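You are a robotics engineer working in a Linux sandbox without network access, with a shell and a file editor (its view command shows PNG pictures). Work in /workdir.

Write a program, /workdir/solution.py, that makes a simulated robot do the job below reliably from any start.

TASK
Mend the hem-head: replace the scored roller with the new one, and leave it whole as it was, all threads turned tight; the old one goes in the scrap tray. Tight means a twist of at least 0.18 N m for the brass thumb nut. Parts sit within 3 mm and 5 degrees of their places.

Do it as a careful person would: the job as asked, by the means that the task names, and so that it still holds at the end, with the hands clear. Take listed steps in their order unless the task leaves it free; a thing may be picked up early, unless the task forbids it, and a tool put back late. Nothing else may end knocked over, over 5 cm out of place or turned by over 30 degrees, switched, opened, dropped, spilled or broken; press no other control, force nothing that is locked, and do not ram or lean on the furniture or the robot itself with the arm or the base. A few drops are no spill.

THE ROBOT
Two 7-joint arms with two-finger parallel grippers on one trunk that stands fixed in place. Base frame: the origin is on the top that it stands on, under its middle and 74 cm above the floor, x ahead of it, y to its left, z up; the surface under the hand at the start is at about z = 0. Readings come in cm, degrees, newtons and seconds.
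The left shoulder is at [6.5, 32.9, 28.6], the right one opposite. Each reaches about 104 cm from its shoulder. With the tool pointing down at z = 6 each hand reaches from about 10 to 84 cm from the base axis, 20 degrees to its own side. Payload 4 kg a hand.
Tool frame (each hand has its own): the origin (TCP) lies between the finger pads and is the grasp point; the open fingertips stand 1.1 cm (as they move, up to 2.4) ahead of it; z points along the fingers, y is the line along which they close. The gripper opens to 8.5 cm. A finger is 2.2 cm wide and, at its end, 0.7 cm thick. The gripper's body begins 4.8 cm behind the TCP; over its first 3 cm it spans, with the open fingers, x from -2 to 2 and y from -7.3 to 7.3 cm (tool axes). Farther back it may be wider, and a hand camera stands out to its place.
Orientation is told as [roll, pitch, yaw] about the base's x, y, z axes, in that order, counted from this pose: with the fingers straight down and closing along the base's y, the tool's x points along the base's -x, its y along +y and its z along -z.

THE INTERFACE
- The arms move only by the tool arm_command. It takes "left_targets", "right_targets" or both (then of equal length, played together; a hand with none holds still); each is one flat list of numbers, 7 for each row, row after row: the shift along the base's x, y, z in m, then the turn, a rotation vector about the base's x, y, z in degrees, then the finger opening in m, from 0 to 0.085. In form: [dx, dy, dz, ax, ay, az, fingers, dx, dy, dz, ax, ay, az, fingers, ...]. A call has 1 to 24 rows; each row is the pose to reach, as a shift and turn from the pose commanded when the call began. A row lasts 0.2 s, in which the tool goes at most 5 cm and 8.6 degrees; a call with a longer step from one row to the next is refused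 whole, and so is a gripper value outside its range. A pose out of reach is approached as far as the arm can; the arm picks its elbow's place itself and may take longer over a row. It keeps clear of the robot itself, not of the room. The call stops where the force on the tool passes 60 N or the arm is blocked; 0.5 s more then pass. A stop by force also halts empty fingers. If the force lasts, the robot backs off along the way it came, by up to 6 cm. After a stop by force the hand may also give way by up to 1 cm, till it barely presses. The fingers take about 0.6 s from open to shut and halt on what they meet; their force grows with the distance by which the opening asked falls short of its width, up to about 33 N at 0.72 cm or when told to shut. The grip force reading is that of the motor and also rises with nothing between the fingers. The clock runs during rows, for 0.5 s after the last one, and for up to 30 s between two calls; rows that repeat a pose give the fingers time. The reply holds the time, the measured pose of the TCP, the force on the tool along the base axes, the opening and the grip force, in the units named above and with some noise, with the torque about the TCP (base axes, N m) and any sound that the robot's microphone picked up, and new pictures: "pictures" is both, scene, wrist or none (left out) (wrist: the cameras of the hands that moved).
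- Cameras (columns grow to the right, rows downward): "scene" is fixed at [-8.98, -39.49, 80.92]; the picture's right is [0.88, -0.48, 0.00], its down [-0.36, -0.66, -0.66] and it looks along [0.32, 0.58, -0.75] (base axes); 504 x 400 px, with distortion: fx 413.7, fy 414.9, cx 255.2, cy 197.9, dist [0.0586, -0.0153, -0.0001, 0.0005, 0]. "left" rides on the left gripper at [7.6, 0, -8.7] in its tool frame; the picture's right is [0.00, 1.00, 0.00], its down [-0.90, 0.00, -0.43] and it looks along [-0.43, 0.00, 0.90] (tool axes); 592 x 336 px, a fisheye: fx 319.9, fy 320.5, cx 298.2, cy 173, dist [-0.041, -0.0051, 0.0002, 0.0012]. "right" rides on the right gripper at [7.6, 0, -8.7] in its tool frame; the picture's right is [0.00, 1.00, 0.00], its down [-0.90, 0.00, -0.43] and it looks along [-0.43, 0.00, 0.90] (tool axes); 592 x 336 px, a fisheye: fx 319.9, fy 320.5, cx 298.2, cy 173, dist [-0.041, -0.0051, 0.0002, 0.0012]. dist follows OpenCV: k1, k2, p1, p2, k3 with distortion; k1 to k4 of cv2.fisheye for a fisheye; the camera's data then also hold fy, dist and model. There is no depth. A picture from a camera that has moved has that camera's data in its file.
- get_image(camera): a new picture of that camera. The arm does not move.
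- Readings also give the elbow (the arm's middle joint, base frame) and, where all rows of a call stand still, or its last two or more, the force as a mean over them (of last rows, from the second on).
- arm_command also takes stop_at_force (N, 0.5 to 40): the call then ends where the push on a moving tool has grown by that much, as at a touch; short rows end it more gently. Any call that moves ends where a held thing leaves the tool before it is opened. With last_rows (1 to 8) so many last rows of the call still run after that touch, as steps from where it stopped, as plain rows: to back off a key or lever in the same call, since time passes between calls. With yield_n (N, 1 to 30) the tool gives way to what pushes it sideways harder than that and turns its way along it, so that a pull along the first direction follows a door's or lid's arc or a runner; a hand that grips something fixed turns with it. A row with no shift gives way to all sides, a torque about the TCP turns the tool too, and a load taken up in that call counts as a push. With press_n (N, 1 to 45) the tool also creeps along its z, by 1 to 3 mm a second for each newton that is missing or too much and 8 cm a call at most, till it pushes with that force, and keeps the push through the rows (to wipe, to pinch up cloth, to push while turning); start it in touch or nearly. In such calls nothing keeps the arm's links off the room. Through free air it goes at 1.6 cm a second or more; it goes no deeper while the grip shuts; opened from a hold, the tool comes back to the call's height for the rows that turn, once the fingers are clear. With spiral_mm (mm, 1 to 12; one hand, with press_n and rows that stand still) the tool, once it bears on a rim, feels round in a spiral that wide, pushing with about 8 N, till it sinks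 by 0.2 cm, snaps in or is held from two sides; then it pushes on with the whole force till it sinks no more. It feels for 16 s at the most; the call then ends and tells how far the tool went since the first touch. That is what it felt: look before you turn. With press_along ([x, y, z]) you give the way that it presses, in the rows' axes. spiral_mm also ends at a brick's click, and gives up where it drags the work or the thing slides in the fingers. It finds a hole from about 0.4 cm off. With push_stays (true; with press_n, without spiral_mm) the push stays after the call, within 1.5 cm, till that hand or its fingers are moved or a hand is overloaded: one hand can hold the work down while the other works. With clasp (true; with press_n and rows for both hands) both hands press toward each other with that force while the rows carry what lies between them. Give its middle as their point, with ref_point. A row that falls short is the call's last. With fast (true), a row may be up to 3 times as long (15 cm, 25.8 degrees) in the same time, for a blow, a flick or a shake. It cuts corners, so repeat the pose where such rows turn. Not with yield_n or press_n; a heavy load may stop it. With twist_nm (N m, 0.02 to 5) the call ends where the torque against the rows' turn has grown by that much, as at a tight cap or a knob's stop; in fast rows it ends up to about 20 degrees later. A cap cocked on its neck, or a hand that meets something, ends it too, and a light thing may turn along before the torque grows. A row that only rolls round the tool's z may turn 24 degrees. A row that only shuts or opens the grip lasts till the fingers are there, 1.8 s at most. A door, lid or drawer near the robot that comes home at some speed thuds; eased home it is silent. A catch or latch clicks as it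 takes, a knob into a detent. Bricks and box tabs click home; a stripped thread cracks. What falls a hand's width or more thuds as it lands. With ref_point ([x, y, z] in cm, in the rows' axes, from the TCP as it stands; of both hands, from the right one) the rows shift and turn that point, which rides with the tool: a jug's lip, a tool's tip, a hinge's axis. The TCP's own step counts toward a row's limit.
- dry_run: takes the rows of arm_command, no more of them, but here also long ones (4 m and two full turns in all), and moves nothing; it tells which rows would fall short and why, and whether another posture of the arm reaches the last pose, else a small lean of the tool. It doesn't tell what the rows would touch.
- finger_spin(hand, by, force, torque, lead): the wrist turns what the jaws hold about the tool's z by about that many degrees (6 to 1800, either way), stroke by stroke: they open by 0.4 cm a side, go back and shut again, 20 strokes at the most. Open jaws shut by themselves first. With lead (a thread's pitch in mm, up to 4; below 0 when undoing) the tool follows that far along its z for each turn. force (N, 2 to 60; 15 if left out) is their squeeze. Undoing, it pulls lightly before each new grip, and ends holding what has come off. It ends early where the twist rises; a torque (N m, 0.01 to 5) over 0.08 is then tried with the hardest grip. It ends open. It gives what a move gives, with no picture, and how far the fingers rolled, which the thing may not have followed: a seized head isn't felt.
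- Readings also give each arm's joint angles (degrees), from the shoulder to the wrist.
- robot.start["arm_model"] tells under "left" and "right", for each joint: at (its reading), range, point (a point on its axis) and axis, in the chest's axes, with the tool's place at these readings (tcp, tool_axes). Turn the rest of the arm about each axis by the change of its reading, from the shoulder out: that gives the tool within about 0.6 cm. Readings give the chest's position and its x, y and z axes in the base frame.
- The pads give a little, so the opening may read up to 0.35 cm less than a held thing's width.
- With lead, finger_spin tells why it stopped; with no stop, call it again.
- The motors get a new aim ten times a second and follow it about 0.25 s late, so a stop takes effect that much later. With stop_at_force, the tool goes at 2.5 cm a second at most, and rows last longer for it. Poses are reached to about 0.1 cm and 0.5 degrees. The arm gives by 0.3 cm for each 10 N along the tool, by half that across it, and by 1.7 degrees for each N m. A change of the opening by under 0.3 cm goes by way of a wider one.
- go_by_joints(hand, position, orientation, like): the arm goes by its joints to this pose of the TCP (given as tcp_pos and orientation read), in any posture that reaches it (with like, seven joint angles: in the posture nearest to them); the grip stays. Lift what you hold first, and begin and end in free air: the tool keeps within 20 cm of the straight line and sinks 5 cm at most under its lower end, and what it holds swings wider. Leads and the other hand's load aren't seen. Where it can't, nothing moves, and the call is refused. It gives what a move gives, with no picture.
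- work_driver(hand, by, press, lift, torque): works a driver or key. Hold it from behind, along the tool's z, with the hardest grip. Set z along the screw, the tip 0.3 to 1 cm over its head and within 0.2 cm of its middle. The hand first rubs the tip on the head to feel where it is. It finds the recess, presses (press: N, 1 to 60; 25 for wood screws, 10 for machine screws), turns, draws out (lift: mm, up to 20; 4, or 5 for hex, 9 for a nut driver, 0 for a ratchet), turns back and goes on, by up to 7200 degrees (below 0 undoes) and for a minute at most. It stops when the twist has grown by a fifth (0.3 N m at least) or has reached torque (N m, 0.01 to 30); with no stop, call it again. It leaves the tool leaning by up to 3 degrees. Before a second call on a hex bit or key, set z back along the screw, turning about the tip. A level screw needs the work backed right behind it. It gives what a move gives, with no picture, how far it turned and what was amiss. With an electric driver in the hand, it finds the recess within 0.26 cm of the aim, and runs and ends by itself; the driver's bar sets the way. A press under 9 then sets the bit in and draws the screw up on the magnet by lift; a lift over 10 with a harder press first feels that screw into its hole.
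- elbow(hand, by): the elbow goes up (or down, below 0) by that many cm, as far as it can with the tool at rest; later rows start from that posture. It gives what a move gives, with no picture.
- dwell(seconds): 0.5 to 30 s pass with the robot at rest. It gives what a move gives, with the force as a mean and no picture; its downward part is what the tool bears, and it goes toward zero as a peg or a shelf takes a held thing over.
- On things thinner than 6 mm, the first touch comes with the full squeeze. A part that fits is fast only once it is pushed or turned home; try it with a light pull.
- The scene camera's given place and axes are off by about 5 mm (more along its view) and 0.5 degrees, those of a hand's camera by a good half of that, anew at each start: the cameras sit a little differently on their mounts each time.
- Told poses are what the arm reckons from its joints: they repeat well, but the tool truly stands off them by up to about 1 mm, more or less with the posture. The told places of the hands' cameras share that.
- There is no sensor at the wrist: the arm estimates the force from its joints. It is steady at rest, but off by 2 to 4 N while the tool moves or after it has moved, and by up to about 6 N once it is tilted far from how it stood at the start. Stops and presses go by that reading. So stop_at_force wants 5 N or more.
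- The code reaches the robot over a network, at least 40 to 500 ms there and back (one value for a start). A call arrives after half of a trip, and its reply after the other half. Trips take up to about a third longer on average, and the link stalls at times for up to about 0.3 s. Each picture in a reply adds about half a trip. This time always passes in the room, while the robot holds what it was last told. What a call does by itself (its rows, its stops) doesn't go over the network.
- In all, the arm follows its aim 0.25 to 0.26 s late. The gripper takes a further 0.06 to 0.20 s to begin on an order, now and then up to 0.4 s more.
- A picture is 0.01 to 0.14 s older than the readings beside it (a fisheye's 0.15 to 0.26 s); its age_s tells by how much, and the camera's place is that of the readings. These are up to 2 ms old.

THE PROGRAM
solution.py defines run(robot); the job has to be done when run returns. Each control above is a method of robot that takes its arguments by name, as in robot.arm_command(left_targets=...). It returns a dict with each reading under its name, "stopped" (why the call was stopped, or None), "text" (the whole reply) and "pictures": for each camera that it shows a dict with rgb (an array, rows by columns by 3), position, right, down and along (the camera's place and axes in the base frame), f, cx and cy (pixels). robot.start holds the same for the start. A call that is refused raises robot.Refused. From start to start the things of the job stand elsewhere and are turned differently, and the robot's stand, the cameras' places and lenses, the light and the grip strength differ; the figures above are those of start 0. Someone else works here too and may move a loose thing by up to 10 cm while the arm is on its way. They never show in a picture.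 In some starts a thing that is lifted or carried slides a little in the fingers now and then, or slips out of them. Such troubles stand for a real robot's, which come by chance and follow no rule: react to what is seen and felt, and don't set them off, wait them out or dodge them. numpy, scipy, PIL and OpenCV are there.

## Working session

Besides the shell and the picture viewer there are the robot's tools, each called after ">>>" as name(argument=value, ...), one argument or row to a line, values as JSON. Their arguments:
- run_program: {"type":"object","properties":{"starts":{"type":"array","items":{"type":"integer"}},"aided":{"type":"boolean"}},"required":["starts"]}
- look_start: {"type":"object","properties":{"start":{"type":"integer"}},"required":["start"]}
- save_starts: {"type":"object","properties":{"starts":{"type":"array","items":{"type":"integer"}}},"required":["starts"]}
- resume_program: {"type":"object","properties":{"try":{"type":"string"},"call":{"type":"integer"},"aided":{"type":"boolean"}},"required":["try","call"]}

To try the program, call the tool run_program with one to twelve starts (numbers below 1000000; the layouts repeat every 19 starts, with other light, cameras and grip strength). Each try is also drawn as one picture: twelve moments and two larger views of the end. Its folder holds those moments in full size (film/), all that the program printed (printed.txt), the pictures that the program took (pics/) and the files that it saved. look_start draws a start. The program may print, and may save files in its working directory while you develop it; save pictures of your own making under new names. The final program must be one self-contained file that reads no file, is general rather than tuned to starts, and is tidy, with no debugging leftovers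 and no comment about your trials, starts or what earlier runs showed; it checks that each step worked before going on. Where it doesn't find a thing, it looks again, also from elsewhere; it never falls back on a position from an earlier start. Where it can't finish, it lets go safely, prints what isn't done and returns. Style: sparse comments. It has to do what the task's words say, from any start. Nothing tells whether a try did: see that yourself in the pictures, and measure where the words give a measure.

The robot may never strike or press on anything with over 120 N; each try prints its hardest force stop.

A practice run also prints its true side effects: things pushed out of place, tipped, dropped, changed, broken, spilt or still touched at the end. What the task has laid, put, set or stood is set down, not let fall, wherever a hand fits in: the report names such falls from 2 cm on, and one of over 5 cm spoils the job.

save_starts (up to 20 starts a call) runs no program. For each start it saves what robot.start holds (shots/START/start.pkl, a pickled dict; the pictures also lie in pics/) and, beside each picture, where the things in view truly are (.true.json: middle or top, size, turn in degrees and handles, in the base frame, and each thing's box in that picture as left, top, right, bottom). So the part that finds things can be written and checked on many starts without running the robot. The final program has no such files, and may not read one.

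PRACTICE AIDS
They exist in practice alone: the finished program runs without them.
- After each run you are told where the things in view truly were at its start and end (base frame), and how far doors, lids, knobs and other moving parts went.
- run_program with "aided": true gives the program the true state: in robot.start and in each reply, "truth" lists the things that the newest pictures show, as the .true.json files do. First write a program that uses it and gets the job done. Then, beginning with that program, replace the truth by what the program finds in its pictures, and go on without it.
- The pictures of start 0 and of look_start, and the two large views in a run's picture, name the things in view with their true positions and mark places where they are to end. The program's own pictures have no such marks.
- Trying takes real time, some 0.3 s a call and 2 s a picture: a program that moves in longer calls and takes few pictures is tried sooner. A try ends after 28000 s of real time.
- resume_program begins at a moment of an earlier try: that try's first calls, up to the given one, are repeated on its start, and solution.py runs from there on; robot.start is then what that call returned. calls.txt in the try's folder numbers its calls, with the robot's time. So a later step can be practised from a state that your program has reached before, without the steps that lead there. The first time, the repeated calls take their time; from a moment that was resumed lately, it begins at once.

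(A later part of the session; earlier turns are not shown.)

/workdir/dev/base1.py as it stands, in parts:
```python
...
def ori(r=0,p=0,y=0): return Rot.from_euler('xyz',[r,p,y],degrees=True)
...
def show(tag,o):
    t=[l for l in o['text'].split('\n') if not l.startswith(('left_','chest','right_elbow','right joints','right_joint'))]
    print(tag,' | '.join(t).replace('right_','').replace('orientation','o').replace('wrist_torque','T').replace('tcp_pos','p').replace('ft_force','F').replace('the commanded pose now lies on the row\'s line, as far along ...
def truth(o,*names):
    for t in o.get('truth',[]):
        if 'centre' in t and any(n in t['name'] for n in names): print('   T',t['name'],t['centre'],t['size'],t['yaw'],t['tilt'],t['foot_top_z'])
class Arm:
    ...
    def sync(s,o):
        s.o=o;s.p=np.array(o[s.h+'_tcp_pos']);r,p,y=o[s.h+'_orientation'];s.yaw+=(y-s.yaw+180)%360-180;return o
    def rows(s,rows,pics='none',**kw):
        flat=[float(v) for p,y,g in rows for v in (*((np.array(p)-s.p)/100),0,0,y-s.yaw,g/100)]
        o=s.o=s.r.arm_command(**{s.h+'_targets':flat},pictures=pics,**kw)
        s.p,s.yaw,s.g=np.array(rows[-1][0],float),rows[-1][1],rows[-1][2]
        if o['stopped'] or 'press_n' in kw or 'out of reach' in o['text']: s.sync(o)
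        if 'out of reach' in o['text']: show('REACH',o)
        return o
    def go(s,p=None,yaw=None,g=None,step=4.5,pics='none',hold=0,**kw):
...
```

View /workdir/m0.png

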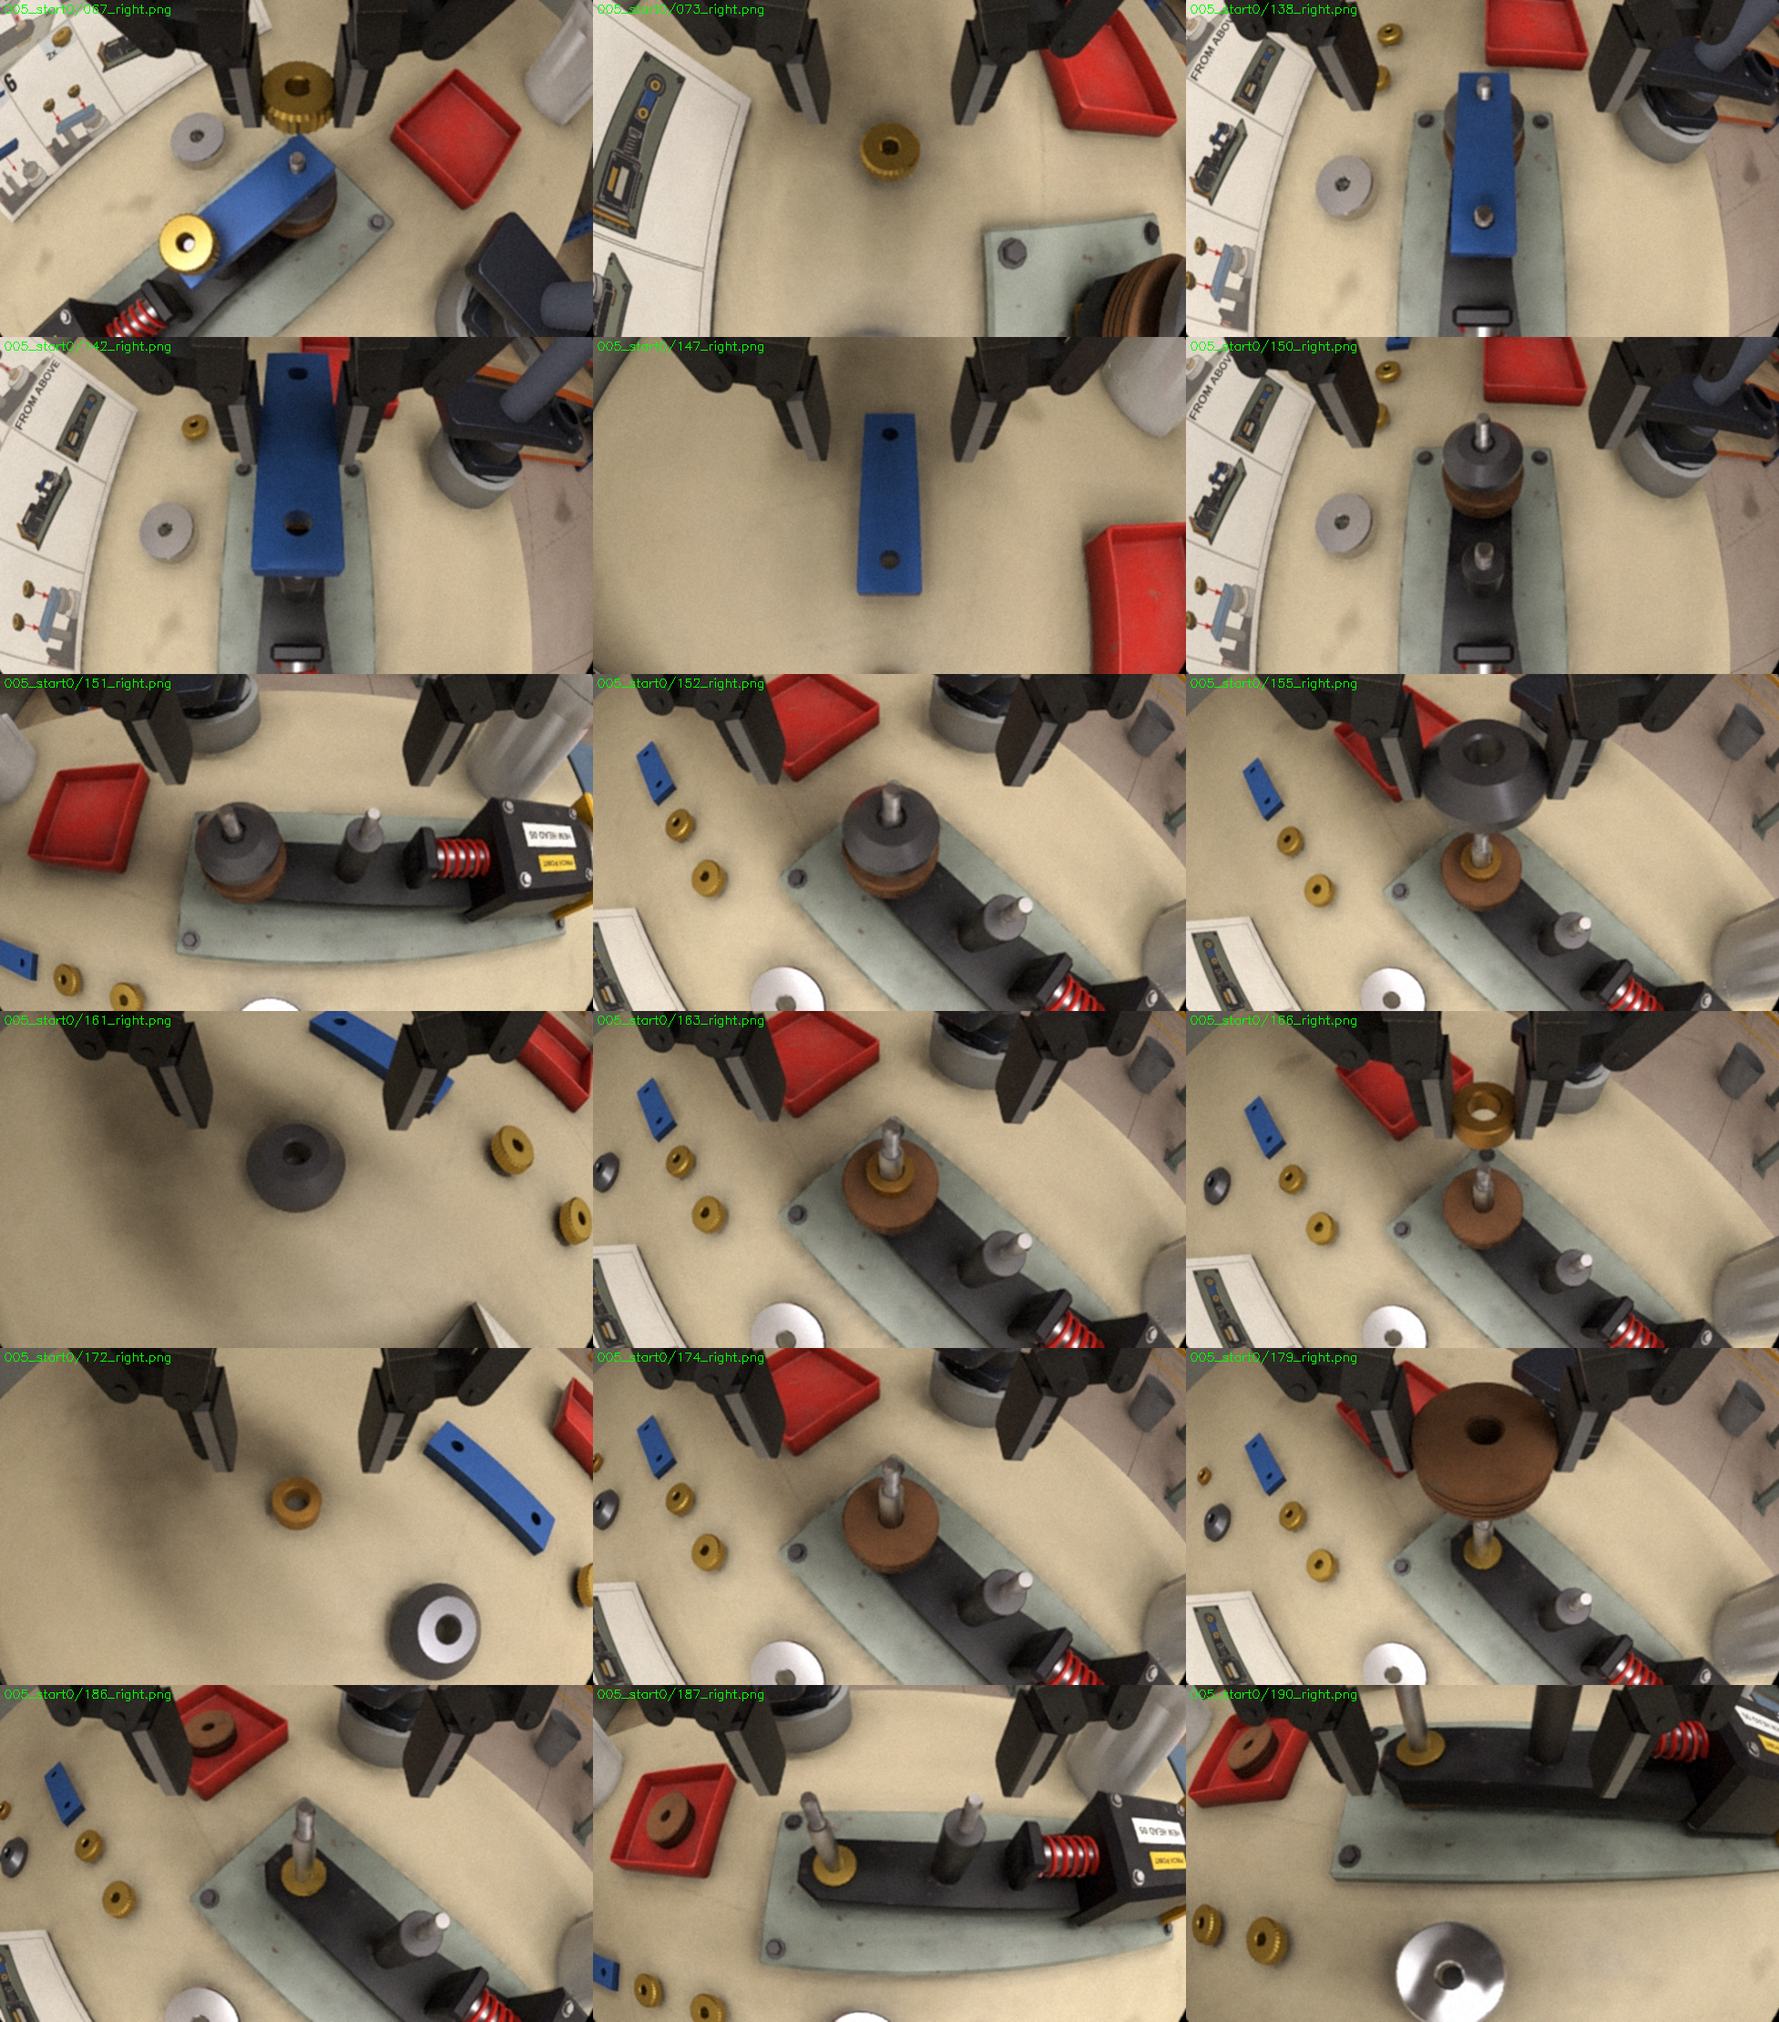

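```bash
cd /workdir; cat dev/base1.py > solution.py; cat >> solution.py <<'EOF'
def fetch(a,xy,z,g,yaw,name,to,yaw2):
    a.z(19);a.go([*xy,19],yaw,g=g)
    o=a.z(z+5,pics='wrist',hold=2);truth(o,name)
    a.z(z,step=1.5);show('grip',a.go(g=0))
    a.z(19);a.go([*to,19],yaw2)
    o=a.z(z+13.3,pics='wrist',hold=2);truth(o,name)
def run(robot):
    a=Arm(robot)
    for xy,z,g,yaw,name,to,seat in (((30.9,8),2.75,7,-180,'new',(19,6),4.9),((40,-30),2.6,4.5,-135,'spacer',(19,6),6.9),((40,-20),2.2,6.5,-135,'bevel',(19,6),8.1),((30.1,-21.92),2.6,4.5,-90,'bridge',(19,9.6),10)):
        fetch(a,xy,z,g,yaw,name,to,-90 if name=='bridge' else -135)
        show('in',a.z(z+seat-0.3,step=.4,stop_at_force=6));print('expected',z+seat)
        a.go(g=g);o=a.z(17,pics='wrist',hold=2);truth(o,name)
    fetch(a,(30.1,-4),2.8,4.5,-90,'nut',(19,6),-45)
    show('in',a.z(2.8+11.2,step=.15,stop_at_force=6));truth(robot.get_image(camera='right'),'nut')
    for i in range(3):
        p=a.p
        show('turn',a.rows([(p,-45-20*k,0) for k in range(1,9)],press_n=4,twist_nm=.3));truth(robot.get_image(camera='right'),'nut')
        p=a.p
        show(' pull',a.z(p[2]+.4,step=.1,stop_at_force=6))
        if a.o['stopped']:
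            a.go(g=3.9);a.go(yaw=-45);a.go([19,6,p[2]]);a.go(g=0)
        else:
            a.go(yaw=-45);a.go([19,6,p[2]])
EOF
```

```text
(no output)
```

>>> resume_program(
  try="005_start0",
  call=155,
  aided=true,
)

```text
start 0: the program ran to its end; ended at 461 s after 73 calls; force stops 0; side effects: head nut is still touched; picture: runs/006_start0/film.png
truly, at the start (base frame, cm): new roller middle [30.9, 8.0, 1.0], turned -179.0 degrees; bevelled pre-hem roller middle [19.0, 6.0, 9.0], turned -90.0 degrees; blue bearing bridge middle [19.0, 9.6, 10.6], turned -90.0 degrees; brass thumb nut middle [19.0, 6.0, 12.1], turned -90.0 degrees; brass thumb nut middle [19.0, 13.2, 12.1], turned -90.0 degrees; scored roller middle [19.0, 6.0, 5.9], turned -90.0 degrees; scrap tray top [13.3, -12.7, 0.4], turned -91.0 degrees; leaflet middle [49.3, 12.5, 13.3], turned -92.0 degrees; scrap tray middle [13.3, -12.7, 1.4], turned -91.0 degrees
truly, at the end (base frame, cm): new roller middle [19.0, 6.0, 5.9], turned -135.0 degrees; bevelled pre-hem roller middle [19.0, 6.0, 9.0], turned -89.0 degrees; blue bearing bridge middle [19.0, 9.5, 10.6], turned -90.0 degrees; brass thumb nut middle [19.0, 6.0, 12.7], turned -41.0 degrees; brass thumb nut middle [30.0, -11.0, 0.9], turned 24.0 degrees; scored roller middle [13.5, -12.4, 1.4], turned -133.0 degrees; scrap tray top [13.3, -12.7, 0.4], turned -91.0 degrees; scrap tray middle [13.3, -12.7, 1.4], turned -91.0 degrees; leaflet middle [49.3, 12.5, 13.3], turned -92.0 degrees
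e [19.0, 9.5, 10.6] [10.4, 3.0, 1.2] -90.0 0 [10.0, 11.2]
   T brass thumb nut [30.1, -4.0, 0.9] [3.0, 3.0, 1.8] -130.0 0 [0.0, 1.8]
   T brass thumb nut [30.0, -11.0, 0.9] [3.0, 3.0, 1.8] 24.0 0 [0.0, 1.8]
grip time_s: 415.8 | p: [30.07, -3.92, 2.74] | o: [0.9, -0.3, -89.8] | F: [0.0, -0.3, 1.1] | mean force: [0.11, -0.32, 0.96] | T: [0.05, -0.26, -0.07] | grip_width: 2.91 | grip_force: 32.7
   T brass thumb nut [19.2, 5.9, 14.2] [3.0, 3.0, 1.8] -86.0 0 [13.3, 15.1]
   T brass thumb nut [30.0, -11.0, 0.9] [3.0, 3.0, 1.8] 24.0 0 [0.0, 1.8]
in time_s: 423.9 | p: [18.92, 6.02, 14.64] | o: [0.8, -0.2, -44.9] | F: [-1.9, 2.6, 1.7] | T: [-0.09, 0.02, -0.07] | grip_width: 2.91 | grip_force: 32.6 | stopped in row 13 (right hand): the force on the tool changed by as much as was asked; 
   T brass thumb nut [19.0, 6.0, 12.8] [3.0, 3.0, 1.8] -87.0 0 [11.9, 13.7]
   T brass thumb nut [30.0, -11.0, 0.9] [3.0, 3.0, 1.8] 24.0 0 [0.0, 1.8]
turn time_s: 429.8 | p: [19.04, 5.99, 14.58] | o: [0.7, -0.4, 154.9] | F: [0.3, 0.1, 4.0] | T: [-0.02, -0.1, -0.12] | grip_width: 2.91 | grip_force: 32.6
   T brass thumb nut [19.0, 6.0, 12.8] [3.0, 3.0, 1.8] 112.0 0 [11.9, 13.7]
   T brass thumb nut [30.0, -11.0, 0.9] [3.0, 3.0, 1.8] 24.0 0 [0.0, 1.8]
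 pull time_s: 431.7 | p: [19.04, 5.99, 14.58] | o: [0.7, -0.4, 155.0] | F: [0.5, 0.1, 0.2] | T: [0.04, -0.17, -0.12] | grip_width: 2.91 | grip_force: 33.3 | stopped in row 5 (right hand): the force on the tool changed by as much as was asked; 
turn time_s: 442.4 | p: [18.98, 6.01, 14.53] | o: [0.7, -0.2, 154.9] | F: [-1.2, -0.6, 3.7] | T: [0.05, -0.12, -0.05] | grip_width: 2.91 | grip_force: 32.8
   T brass thumb nut [19.0, 6.0, 12.7] [3.0, 3.0, 1.8] -42.0 0 [11.8, 13.6]
   T brass thumb nut [30.0, -11.0, 0.9] [3.0, 3.0, 1.8] 24.0 0 [0.0, 1.8]
 pull time_s: 444.4 | p: [18.98, 6.01, 14.53] | o: [0.6, -0.2, 155.0] | F: [-0.6, -0.3, 0.3] | T: [0.09, -0.14, -0.14] | grip_width: 2.91 | grip_force: 33.6 | stopped in row 5 (right hand): the force on the tool changed by as much as was asked; 
turn time_s: 455.5 | p: [18.95, 6.03, 14.48] | o: [0.6, -0.2, 155.0] | F: [-2.3, -1.3, 5.8] | T: [0.16, -0.09, 0.03] | grip_width: 2.97 | grip_force: 32.3
   T brass thumb nut [19.0, 6.0, 12.7] [3.0, 3.0, 1.8] 159.0 0 [11.8, 13.6]
   T brass thumb nut [30.0, -11.0, 0.9] [3.0, 3.0, 1.8] 24.0 0 [0.0, 1.8]
 pull time_s: 457.1 | p: [18.95, 6.03, 14.48] | o: [0.6, -0.2, 155.0] | F: [-2.3, 1.1, -2.5] | T: [0.26, -0.16, 0.01] | grip_width: 2.97 | grip_force: 32.7
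```

```bash
cd /workdir; cat $(ls -d runs/* | tail -1)/printed.txt | grep -v -e '^\.\.\.' -e '-11.0, 0.9'| sed 's/the force on the tool changed by as much as was asked//' | head -36; tail -32 $(ls -d runs/* | tail -1)/calls.txt | tr '\n' ';'
```

```text
   T new roller [30.9, 8.0, 1.0] [5.6, 5.5, 2.0] -179.0 0 [0.0, 2.0]
grip time_s: 337.9 | p: [30.91, 7.96, 2.81] | o: [0.7, -0.1, 179.9] | F: [-0.5, -0.4, 1.2] | mean force: [-0.44, 0.32, 0.92] | T: [0.19, -0.18, -0.1] | grip_width: 5.49 | grip_force: 32.9
   T new roller [19.0, 5.9, 14.3] [5.6, 5.5, 2.0] -135.0 0 [13.3, 15.3]
in time_s: 347.5 | p: [19.02, 6.05, 7.72] | o: [1.0, -0.2, -135.4] | F: [0.1, -0.1, -2.1] | T: [0.02, -0.11, 0.09] | grip_width: 5.49 | grip_force: 32.8 | stopped in row 22 (right hand): ; 
expected 7.65
   T new roller [19.0, 6.0, 5.9] [5.6, 5.5, 2.0] -135.0 0 [4.9, 6.9]
   T bronze spacer [40.0, -30.0, 0.6] [2.6, 2.5, 1.2] -91.0 0 [0.0, 1.2]
grip time_s: 359.2 | p: [40.04, -30.09, 2.59] | o: [0.9, -0.3, -134.8] | F: [-0.6, 0.0, 2.2] | mean force: [-0.58, 0.11, 1.88] | T: [-0.04, -0.2, 0.03] | grip_width: 2.55 | grip_force: 33.0
   T bronze spacer [19.1, 5.9, 13.9] [2.6, 2.5, 1.2] -92.0 0 [13.3, 14.5]
in time_s: 368.7 | p: [18.98, 5.97, 9.49] | o: [0.9, -0.3, -134.8] | F: [-0.7, 0.3, 1.1] | T: [0.0, -0.18, 0.09] | grip_width: 2.55 | grip_force: 33.0 | stopped in row 17 (right hand): ; 
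expected 9.5
   T bronze spacer [19.0, 6.0, 7.5] [2.6, 2.5, 1.2] -92.0 0 [6.9, 8.1]
   T bevelled pre-hem roller [40.0, -20.0, 0.9] [5.0, 4.9, 1.8] -90.0 0 [0.0, 1.8]
grip time_s: 380.1 | p: [40.03, -20.01, 2.2] | o: [0.8, -0.2, -134.8] | F: [-0.4, 0.1, 1.1] | mean force: [-0.29, 0.08, 1.01] | T: [-0.01, -0.19, 0.07] | grip_width: 4.96 | grip_force: 32.8
   T bevelled pre-hem roller [19.1, 5.9, 14.2] [5.0, 4.9, 1.8] -89.0 0 [13.3, 15.1]
in time_s: 388.5 | p: [19.01, 6.0, 10.3] | o: [0.9, -0.3, -134.8] | F: [0.0, -0.4, -1.2] | T: [0.14, 0.01, -0.06] | grip_width: 4.96 | grip_force: 33.1 | stopped in row 14 (right hand): ; 
expected 10.3
   T bevelled pre-hem roller [19.0, 6.0, 9.0] [5.0, 4.9, 1.8] -89.0 0 [8.1, 9.9]
   T blue bearing bridge [30.1, -21.9, 0.6] [10.4, 3.0, 1.2] -90.0 0 [0.0, 1.2]
grip time_s: 398.2 | p: [30.13, -21.93, 2.59] | o: [0.8, -0.3, -90.2] | F: [0.1, -0.1, 0.6] | mean force: [-0.39, 0.08, 0.48] | T: [0.08, -0.21, 0.05] | grip_width: 3.0 | grip_force: 32.4
   T blue bearing bridge [19.1, 9.5, 14.0] [10.4, 3.0, 1.2] -90.0 0 [13.3, 14.6]
in time_s: 405.9 | p: [19.0, 9.54, 12.58] | o: [0.8, -0.3, -90.2] | F: [0.5, -0.1, -0.5] | T: [0.01, -0.01, 0.02] | grip_width: 3.0 | grip_force: 32.9 | stopped in row 10 (right hand): ; 
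expected 12.6
   T blue bearing bridge [19.0, 9.5, 10.6] [10.4, 3.0, 1.2] -90.0 0 [10.0, 11.2]
   T brass thumb nut [30.1, -4.0, 0.9] [3.0, 3.0, 1.8] -130.0 0 [0.0, 1.8]
grip time_s: 415.8 | p: [30.07, -3.92, 2.74] | o: [0.9, -0.3, -89.8] | F: [0.0, -0.3, 1.1] | mean force: [0.11, -0.32, 0.96] | T: [0.05, -0.26, -0.07] | grip_width: 2.91 | grip_force: 32.7
   T brass thumb nut [19.2, 5.9, 14.2] [3.0, 3.0, 1.8] -86.0 0 [13.3, 15.1]
in time_s: 423.9 | p: [18.92, 6.02, 14.64] | o: [0.8, -0.2, -44.9] | F: [-1.9, 2.6, 1.7] | T: [-0.09, 0.02, -0.07] | grip_width: 2.91 | grip_force: 32.6 | stopped in row 13 (right hand): ; 
   T brass thumb nut [19.0, 6.0, 12.8] [3.0, 3.0, 1.8] -87.0 0 [11.9, 13.7]
turn time_s: 429.8 | p: [19.04, 5.99, 14.58] | o: [0.7, -0.4, 154.9] | F: [0.3, 0.1, 4.0] | T: [-0.02, -0.1, -0.12] | grip_width: 2.91 | grip_force: 32.6
   T brass thumb nut [19.0, 6.0, 12.8] [3.0, 3.0, 1.8] 112.0 0 [11.9, 13.7]
 pull time_s: 431.7 | p: [19.04, 5.99, 14.58] | o: [0.7, -0.4, 155.0] | F: [0.5, 0.1, 0.2] | T: [0.04, -0.17, -0.12] | grip_width: 2.91 | grip_force: 33.3 | stopped in row 5 (right hand): ; 
turn time_s: 442.4 | p: [18.98, 6.01, 14.53] | o: [0.7, -0.2, 154.9] | F: [-1.2, -0.6, 3.7] | T: [0.05, -0.12, -0.05] | grip_width: 2.91 | grip_force: 32.8
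   T brass thumb nut [19.0, 6.0, 12.7] [3.0, 3.0, 1.8] -42.0 0 [11.8, 13.6]
 pull time_s: 444.4 | p: [18.98, 6.01, 14.53] | o: [0.6, -0.2, 155.0] | F: [-0.6, -0.3, 0.3] | T: [0.09, -0.14, -0.14] | grip_width: 2.91 | grip_force: 33.6 | stopped in row 5 (right hand): ; 
turn time_s: 455.5 | p: [18.95, 6.03, 14.48] | o: [0.6, -0.2, 155.0] | F: [-2.3, -1.3, 5.8] | T: [0.16, -0.09, 0.03] | grip_width: 2.97 | grip_force: 32.3
197 405.9 s arm_command;198 407.1 s arm_command;199 408.2 s arm_command;200 409.0 s arm_command;201 411.1 s arm_command;202 412.7 s arm_command;203 414.1 s arm_command;204 415.8 s arm_command;205 417.9 s arm_command;206 419.6 s arm_command;207 420.8 s arm_command;208 423.9 s arm_command;209 424.0 s get_image;210 429.8 s arm_command;211 429.9 s get_image;212 431.7 s arm_command;213 432.6 s arm_command;214 435.7 s arm_command;215 436.4 s arm_command;216 437.7 s arm_command;217 442.4 s arm_command;218 442.5 s get_image;219 444.4 s arm_command;220 445.8 s arm_command;221 448.9 s arm_command;222 449.6 s arm_command;223 450.8 s arm_command;224 455.5 s arm_command;225 455.6 s get_image;226 457.1 s arm_command;227 460.2 s arm_command;228 461.0 s arm_command;
```

```bash
cd /workdir; cat >> dev/base1.py <<'EOF'
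def level(a):
    r,p,y=a.o['right_orientation'];v=(ori(0,0,y)*ori(r,p,y).inv()).as_rotvec(degrees=True)
    a.r.arm_command(right_targets=[0,0,0,*map(float,v),a.g/100])
def brief(tag,o): print(tag,o['time_s'],o['right_tcp_pos'],o['right_orientation'],'F',o['right_ft_force'],'Tz',o['right_wrist_torque'][2],o['right_grip_width'],(o['stopped'] or '')[:90],[l for l in o['text'].split('\n') if 'sound' in l or 'hear' in l or 'roll' in l or 'twist' in l])
def nutA(robot):
    for t in robot.get_image(camera='right')['truth']:
        if 'nut' in t['name'] and t['centre'][0]<25: print('      T',t['centre'],t['yaw'],t['tilt'],t['foot_top_z'])
EOF
cat dev/base1.py > solution.py; cat >> solution.py <<'EOF'
def run(robot):
    a=Arm(robot);level(a)
    z=14.45
    for i in range(14):
        p=np.array([19,6,z]);a.go(p,-45,g=3.9)
        o=a.rows([(p,-45,0)]+[(p,-45-20*k,0) for k in range(1,9)],twist_nm=.25);brief('turn',o)
        if o['stopped'] or i>8: nutA(robot)
        if o['stopped']:break
        a.rows([(p,a.yaw,3.9)]+[(p,-45-20*k,3.9) for k in range(7,-1,-1)])
        z-=0.055
    brief('dwell',robot.dwell(seconds=.5))
    a.go(g=3.9);a.go(yaw=-90);brief('open',a.o)
    for tw in (.3,.45,.6,1.0):
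        p=a.p;y=a.yaw
        o=a.rows([(p,y,0)]+[(p,y-2*k,0) for k in range(1,20)],twist_nm=tw);brief('turn %s'%tw,o);nutA(robot)
        a.go(g=3.9);a.go(yaw=-90);brief('open',a.o)
    print('.'*1500)
EOF
```

```text
(no output)
```

>>> resume_program(
  try="006_start0",
  call=222,
  aided=true,
)

```text
start 0: the program ran to its end; ended at 560 s after 58 calls; force stops 0; side effects: none; picture: runs/007_start0/film.png
truly, at the start (base frame, cm): new roller middle [30.9, 8.0, 1.0], turned -179.0 degrees; bevelled pre-hem roller middle [19.0, 6.0, 9.0], turned -90.0 degrees; blue bearing bridge middle [19.0, 9.6, 10.6], turned -90.0 degrees; brass thumb nut middle [19.0, 6.0, 12.1], turned -90.0 degrees; brass thumb nut middle [19.0, 13.2, 12.1], turned -90.0 degrees; scored roller middle [19.0, 6.0, 5.9], turned -90.0 degrees; scrap tray top [13.3, -12.7, 0.4], turned -91.0 degrees; leaflet middle [49.3, 12.5, 13.3], turned -92.0 degrees; scrap tray middle [13.3, -12.7, 1.4], turned -91.0 degrees
truly, at the end (base frame, cm): new roller middle [19.0, 6.0, 5.9], turned -135.0 degrees; bronze spacer middle [19.0, 6.0, 7.5], turned -92.0 degrees; bevelled pre-hem roller middle [19.0, 6.0, 9.0], turned -89.0 degrees; blue bearing bridge middle [19.1, 9.5, 10.6], turned -90.0 degrees; brass thumb nut middle [19.0, 6.0, 12.1], turned -114.0 degrees; brass thumb nut middle [30.0, -11.0, 0.9], turned 24.0 degrees; scored roller middle [13.5, -12.4, 1.4], turned -133.0 degrees; scrap tray top [13.3, -12.7, 0.4], turned -91.0 degrees; scrap tray middle [13.3, -12.7, 1.4], turned -91.0 degrees; leaflet middle [49.3, 12.5, 13.3], turned -92.0 degrees
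.8 [18.97, 6.03, 13.89] [-0.2, -0.1, -99.9] F [0.4, -0.1, 0.3] Tz -0.17 2.91 stopped in row 7 (right hand): the torque grew by the amount asked; the commanded pose is  []
      T [19.0, 6.0, 12.1] -112.0 0 [11.2, 13.0]
open 535.7 [18.97, 6.04, 13.89] [-0.2, 0.0, -89.7] F [-0.1, -0.7, 0.2] Tz -0.07 3.92  []
turn 0.45 541.4 [18.99, 6.01, 13.85] [-0.2, 0.0, -127.3] F [-0.1, 0.2, 0.7] Tz 0.12 2.88  []
      T [19.0, 6.0, 12.1] -113.0 0 [11.2, 13.0]
open 543.5 [19.01, 6.04, 13.89] [-0.1, 0.1, -89.8] F [-0.3, -0.2, 0.3] Tz -0.1 3.92  []
turn 0.6 549.8 [19.0, 6.02, 13.85] [-0.2, -0.4, -127.5] F [-0.9, -2.0, -0.1] Tz -0.06 2.88  []
      T [19.0, 6.0, 12.1] -114.0 0 [11.2, 13.0]
open 552.6 [19.06, 6.09, 13.9] [-0.5, -0.1, -89.9] F [0.0, -0.5, -0.5] Tz -0.21 3.92  []
turn 1.0 557.5 [19.04, 6.07, 13.82] [-0.3, -0.1, -127.4] F [0.0, 0.0, 0.8] Tz 0.19 2.91  []
      T [19.0, 6.0, 12.1] -114.0 0 [11.2, 13.0]
open 559.8 [19.03, 6.04, 13.86] [-0.4, 0.1, -89.8] F [-0.4, -0.4, -0.1] Tz -0.05 3.92  []
.........................................................................................................................................................................................................................................................................................................................................................................................................................................................................................................................................................................................................................................................................................................................................................................................................................................................................................................................................................................................................................................................................................................................................................................................................................................................................................................................................................................................................................................................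...................................................................................................
```

```bash
cd /workdir; cat $(ls -d runs/* | tail -1)/printed.txt | grep -v -e '^\.\.\.'
```

```text
turn 454.1 [18.95, 6.04, 14.4] [0.0, -0.3, 155.3] F [-1.3, 0.6, 0.9] Tz -0.17 2.97  []
turn 460.9 [18.98, 6.02, 14.35] [0.0, 0.1, 155.0] F [-0.4, -1.5, 0.1] Tz 0.05 2.97  []
turn 467.8 [18.97, 6.01, 14.29] [-0.1, -0.1, 155.2] F [-0.7, 1.5, 1.0] Tz -0.06 2.88  []
turn 475.2 [19.03, 5.99, 14.26] [-0.1, 0.1, 154.8] F [4.5, 0.4, -0.5] Tz -0.08 2.97  []
turn 481.9 [18.97, 6.03, 14.24] [-0.1, -0.2, 154.9] F [1.4, -1.4, 0.7] Tz 0.0 2.97  []
turn 488.2 [18.96, 6.03, 14.18] [0.0, 0.0, 154.9] F [1.3, -0.7, -0.1] Tz -0.11 2.88  []
turn 494.9 [18.99, 6.02, 14.11] [-0.2, 0.0, 154.7] F [2.2, 1.5, -0.1] Tz -0.13 2.97  []
turn 501.4 [18.96, 6.01, 14.02] [-0.1, 0.0, 154.6] F [1.7, 1.6, 0.8] Tz 0.0 2.97  []
turn 508.2 [18.98, 6.03, 13.98] [-0.1, -0.1, 154.7] F [2.2, 1.6, 0.7] Tz -0.08 2.88  []
turn 515.1 [18.99, 6.0, 13.91] [0.0, 0.0, 154.8] F [1.7, 2.1, 0.8] Tz -0.07 2.97  []
      T [19.0, 6.0, 12.2] 159.0 0 [11.3, 13.1]
turn 521.7 [18.99, 6.03, 13.86] [-0.2, -0.1, 155.0] F [3.2, 1.7, -0.3] Tz -0.03 2.97  []
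      T [19.0, 6.0, 12.1] -2.0 0 [11.2, 13.0]
turn 527.8 [18.89, 5.99, 13.86] [0.1, -0.1, -157.7] F [-0.7, -1.4, -0.3] Tz -0.13 2.88 stopped in row 8 (right hand): the torque grew by the amount asked; the commanded pose is  []
      T [19.0, 6.0, 12.1] -112.0 0 [11.2, 13.0]
dwell 529.0 [18.89, 5.99, 13.87] [0.0, -0.1, -157.6] F [-3.0, -3.3, 1.6] Tz -0.16 2.88  []
open 531.3 [19.01, 6.02, 13.92] [0.2, 0.0, -89.4] F [-0.1, -0.5, 0.3] Tz -0.04 3.92  []
turn 0.3 533.8 [18.97, 6.03, 13.89] [-0.2, -0.1, -99.9] F [0.4, -0.1, 0.3] Tz -0.17 2.91 stopped in row 7 (right hand): the torque grew by the amount asked; the commanded pose is  []
      T [19.0, 6.0, 12.1] -112.0 0 [11.2, 13.0]
open 535.7 [18.97, 6.04, 13.89] [-0.2, 0.0, -89.7] F [-0.1, -0.7, 0.2] Tz -0.07 3.92  []
turn 0.45 541.4 [18.99, 6.01, 13.85] [-0.2, 0.0, -127.3] F [-0.1, 0.2, 0.7] Tz 0.12 2.88  []
      T [19.0, 6.0, 12.1] -113.0 0 [11.2, 13.0]
open 543.5 [19.01, 6.04, 13.89] [-0.1, 0.1, -89.8] F [-0.3, -0.2, 0.3] Tz -0.1 3.92  []
turn 0.6 549.8 [19.0, 6.02, 13.85] [-0.2, -0.4, -127.5] F [-0.9, -2.0, -0.1] Tz -0.06 2.88  []
      T [19.0, 6.0, 12.1] -114.0 0 [11.2, 13.0]
open 552.6 [19.06, 6.09, 13.9] [-0.5, -0.1, -89.9] F [0.0, -0.5, -0.5] Tz -0.21 3.92  []
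turn 1.0 557.5 [19.04, 6.07, 13.82] [-0.3, -0.1, -127.4] F [0.0, 0.0, 0.8] Tz 0.19 2.91  []
      T [19.0, 6.0, 12.1] -114.0 0 [11.2, 13.0]
open 559.8 [19.03, 6.04, 13.86] [-0.4, 0.1, -89.8] F [-0.4, -0.4, -0.1] Tz -0.05 3.92  []
```

```bash
cd /workdir; tail -36 runs/007_start0/calls.txt | head -12 | tr '\n' ';'; cat dev/base1.py > solution.py; cat >> solution.py <<'EOF'
def run(robot):
    a=Arm(robot)
    a.go(yaw=-90,g=3.9)
    nutA(robot)
    for tq in (.2,.3,.4,.6):
        o=a.sync(robot.finger_spin(hand='right',by=200,lead=1.25,force=30,torque=tq));show('spin %s'%tq,o);nutA(robot)
        a.g=3.9;a.go([19,6,13.87],-90);level(a)
    for dz in (0,4):
      a.z(13.87+dz)
      for st in (3,10,20):
        res=[]
        for tw in ((.3,.35,.4,.45,.55) if dz==0 else (.04,.08,.12,.16,.2)):
            p=a.p;y=a.yaw
            o=a.rows([(p,y,0)]+[(p,y-st*k,0) for k in range(1,7)],twist_nm=tw);res.append((tw,bool(o['stopped']),round(a.yaw+90),o['right_wrist_torque'][2]))
            a.go(g=3.9);a.go(yaw=-90)
        print(dz,st,res);nutA(robot)
    print('.'*1500)
EOF
```

```text
245 498.7 s arm_command;246 501.4 s arm_command;247 504.4 s arm_command;248 505.2 s arm_command;249 508.2 s arm_command;250 511.3 s arm_command;251 512.1 s arm_command;252 515.1 s arm_command;253 515.1 s get_image;254 518.0 s arm_command;255 518.7 s arm_command;256 521.7 s arm_command;
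```

>>> resume_program(
  try="007_start0",
  call=258,
  aided=true,
)

```text
start 0: the program ran to its end; ended at 688 s after 116 calls; force stops 0; side effects: none; picture: runs/008_start0/film.png
truly, at the start (base frame, cm): new roller middle [30.9, 8.0, 1.0], turned -179.0 degrees; bevelled pre-hem roller middle [19.0, 6.0, 9.0], turned -90.0 degrees; blue bearing bridge middle [19.0, 9.6, 10.6], turned -90.0 degrees; brass thumb nut middle [19.0, 6.0, 12.1], turned -90.0 degrees; brass thumb nut middle [19.0, 13.2, 12.1], turned -90.0 degrees; scored roller middle [19.0, 6.0, 5.9], turned -90.0 degrees; scrap tray top [13.3, -12.7, 0.4], turned -91.0 degrees; leaflet middle [49.3, 12.5, 13.3], turned -92.0 degrees; scrap tray middle [13.3, -12.7, 1.4], turned -91.0 degrees
truly, at the end (base frame, cm): new roller middle [19.0, 6.0, 5.9], turned -135.0 degrees; bevelled pre-hem roller middle [19.0, 6.0, 9.0], turned -89.0 degrees; blue bearing bridge middle [19.1, 9.5, 10.6], turned -90.0 degrees; brass thumb nut middle [19.0, 6.0, 12.1], turned -113.0 degrees; brass thumb nut middle [30.0, -11.0, 0.9], turned 24.0 degrees; scored roller middle [13.5, -12.4, 1.4], turned -133.0 degrees; scrap tray top [13.3, -12.7, 0.4], turned -91.0 degrees; scrap tray middle [13.3, -12.7, 1.4], turned -91.0 degrees; leaflet middle [49.3, 12.5, 13.3], turned -92.0 degrees
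 | T: [0.06, -0.34, -0.05] | grip_width: 3.95 | grip_force: 0.1 | right hand out of reach, approached as far as the arm can: row 1 (row 1: the arm would meet the robot's body; short by 0.0 cm and 20.0 degrees)
REACH time_s: 686.6 | p: [19.0, 6.02, 13.86] | o: [-0.2, 0.1, 30.0] | F: [-0.5, -1.0, 1.1] | T: [0.06, -0.39, -0.06] | grip_width: 2.97 | grip_force: 32.4 | right hand out of reach, approached as far as the arm can: row 2 (row 2: the arm would meet the robot's body; short by 0.0 cm and 20.0 degrees)
REACH time_s: 688.4 | p: [18.99, 6.04, 13.85] | o: [-0.3, 0.1, 30.0] | F: [-0.7, 0.5, 0.7] | T: [-0.06, -0.27, -0.02] | grip_width: 3.95 | grip_force: 0.1 | right hand out of reach, approached as far as the arm can: row 1 (row 1: the arm would meet the robot's body; short by 0.0 cm and 20.0 degrees)
4 20 [(0.04, False, 120, 0.01), (0.08, False, 120, -0.04), (0.12, False, 120, -0.04), (0.16, False, 120, -0.02), (0.2, False, 120, -0.06)]
      T [19.0, 6.0, 12.1] -113.0 0 [11.2, 13.0]
.........................................................................................................................................................................................................................................................................................................................................................................................................................................................................................................................................................................................................................................................................................................................................................................................................................................................................................................................................................................................................................................................................................................................................................................................................................................................................................................................................................................................................................................................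...................................................................................................
```

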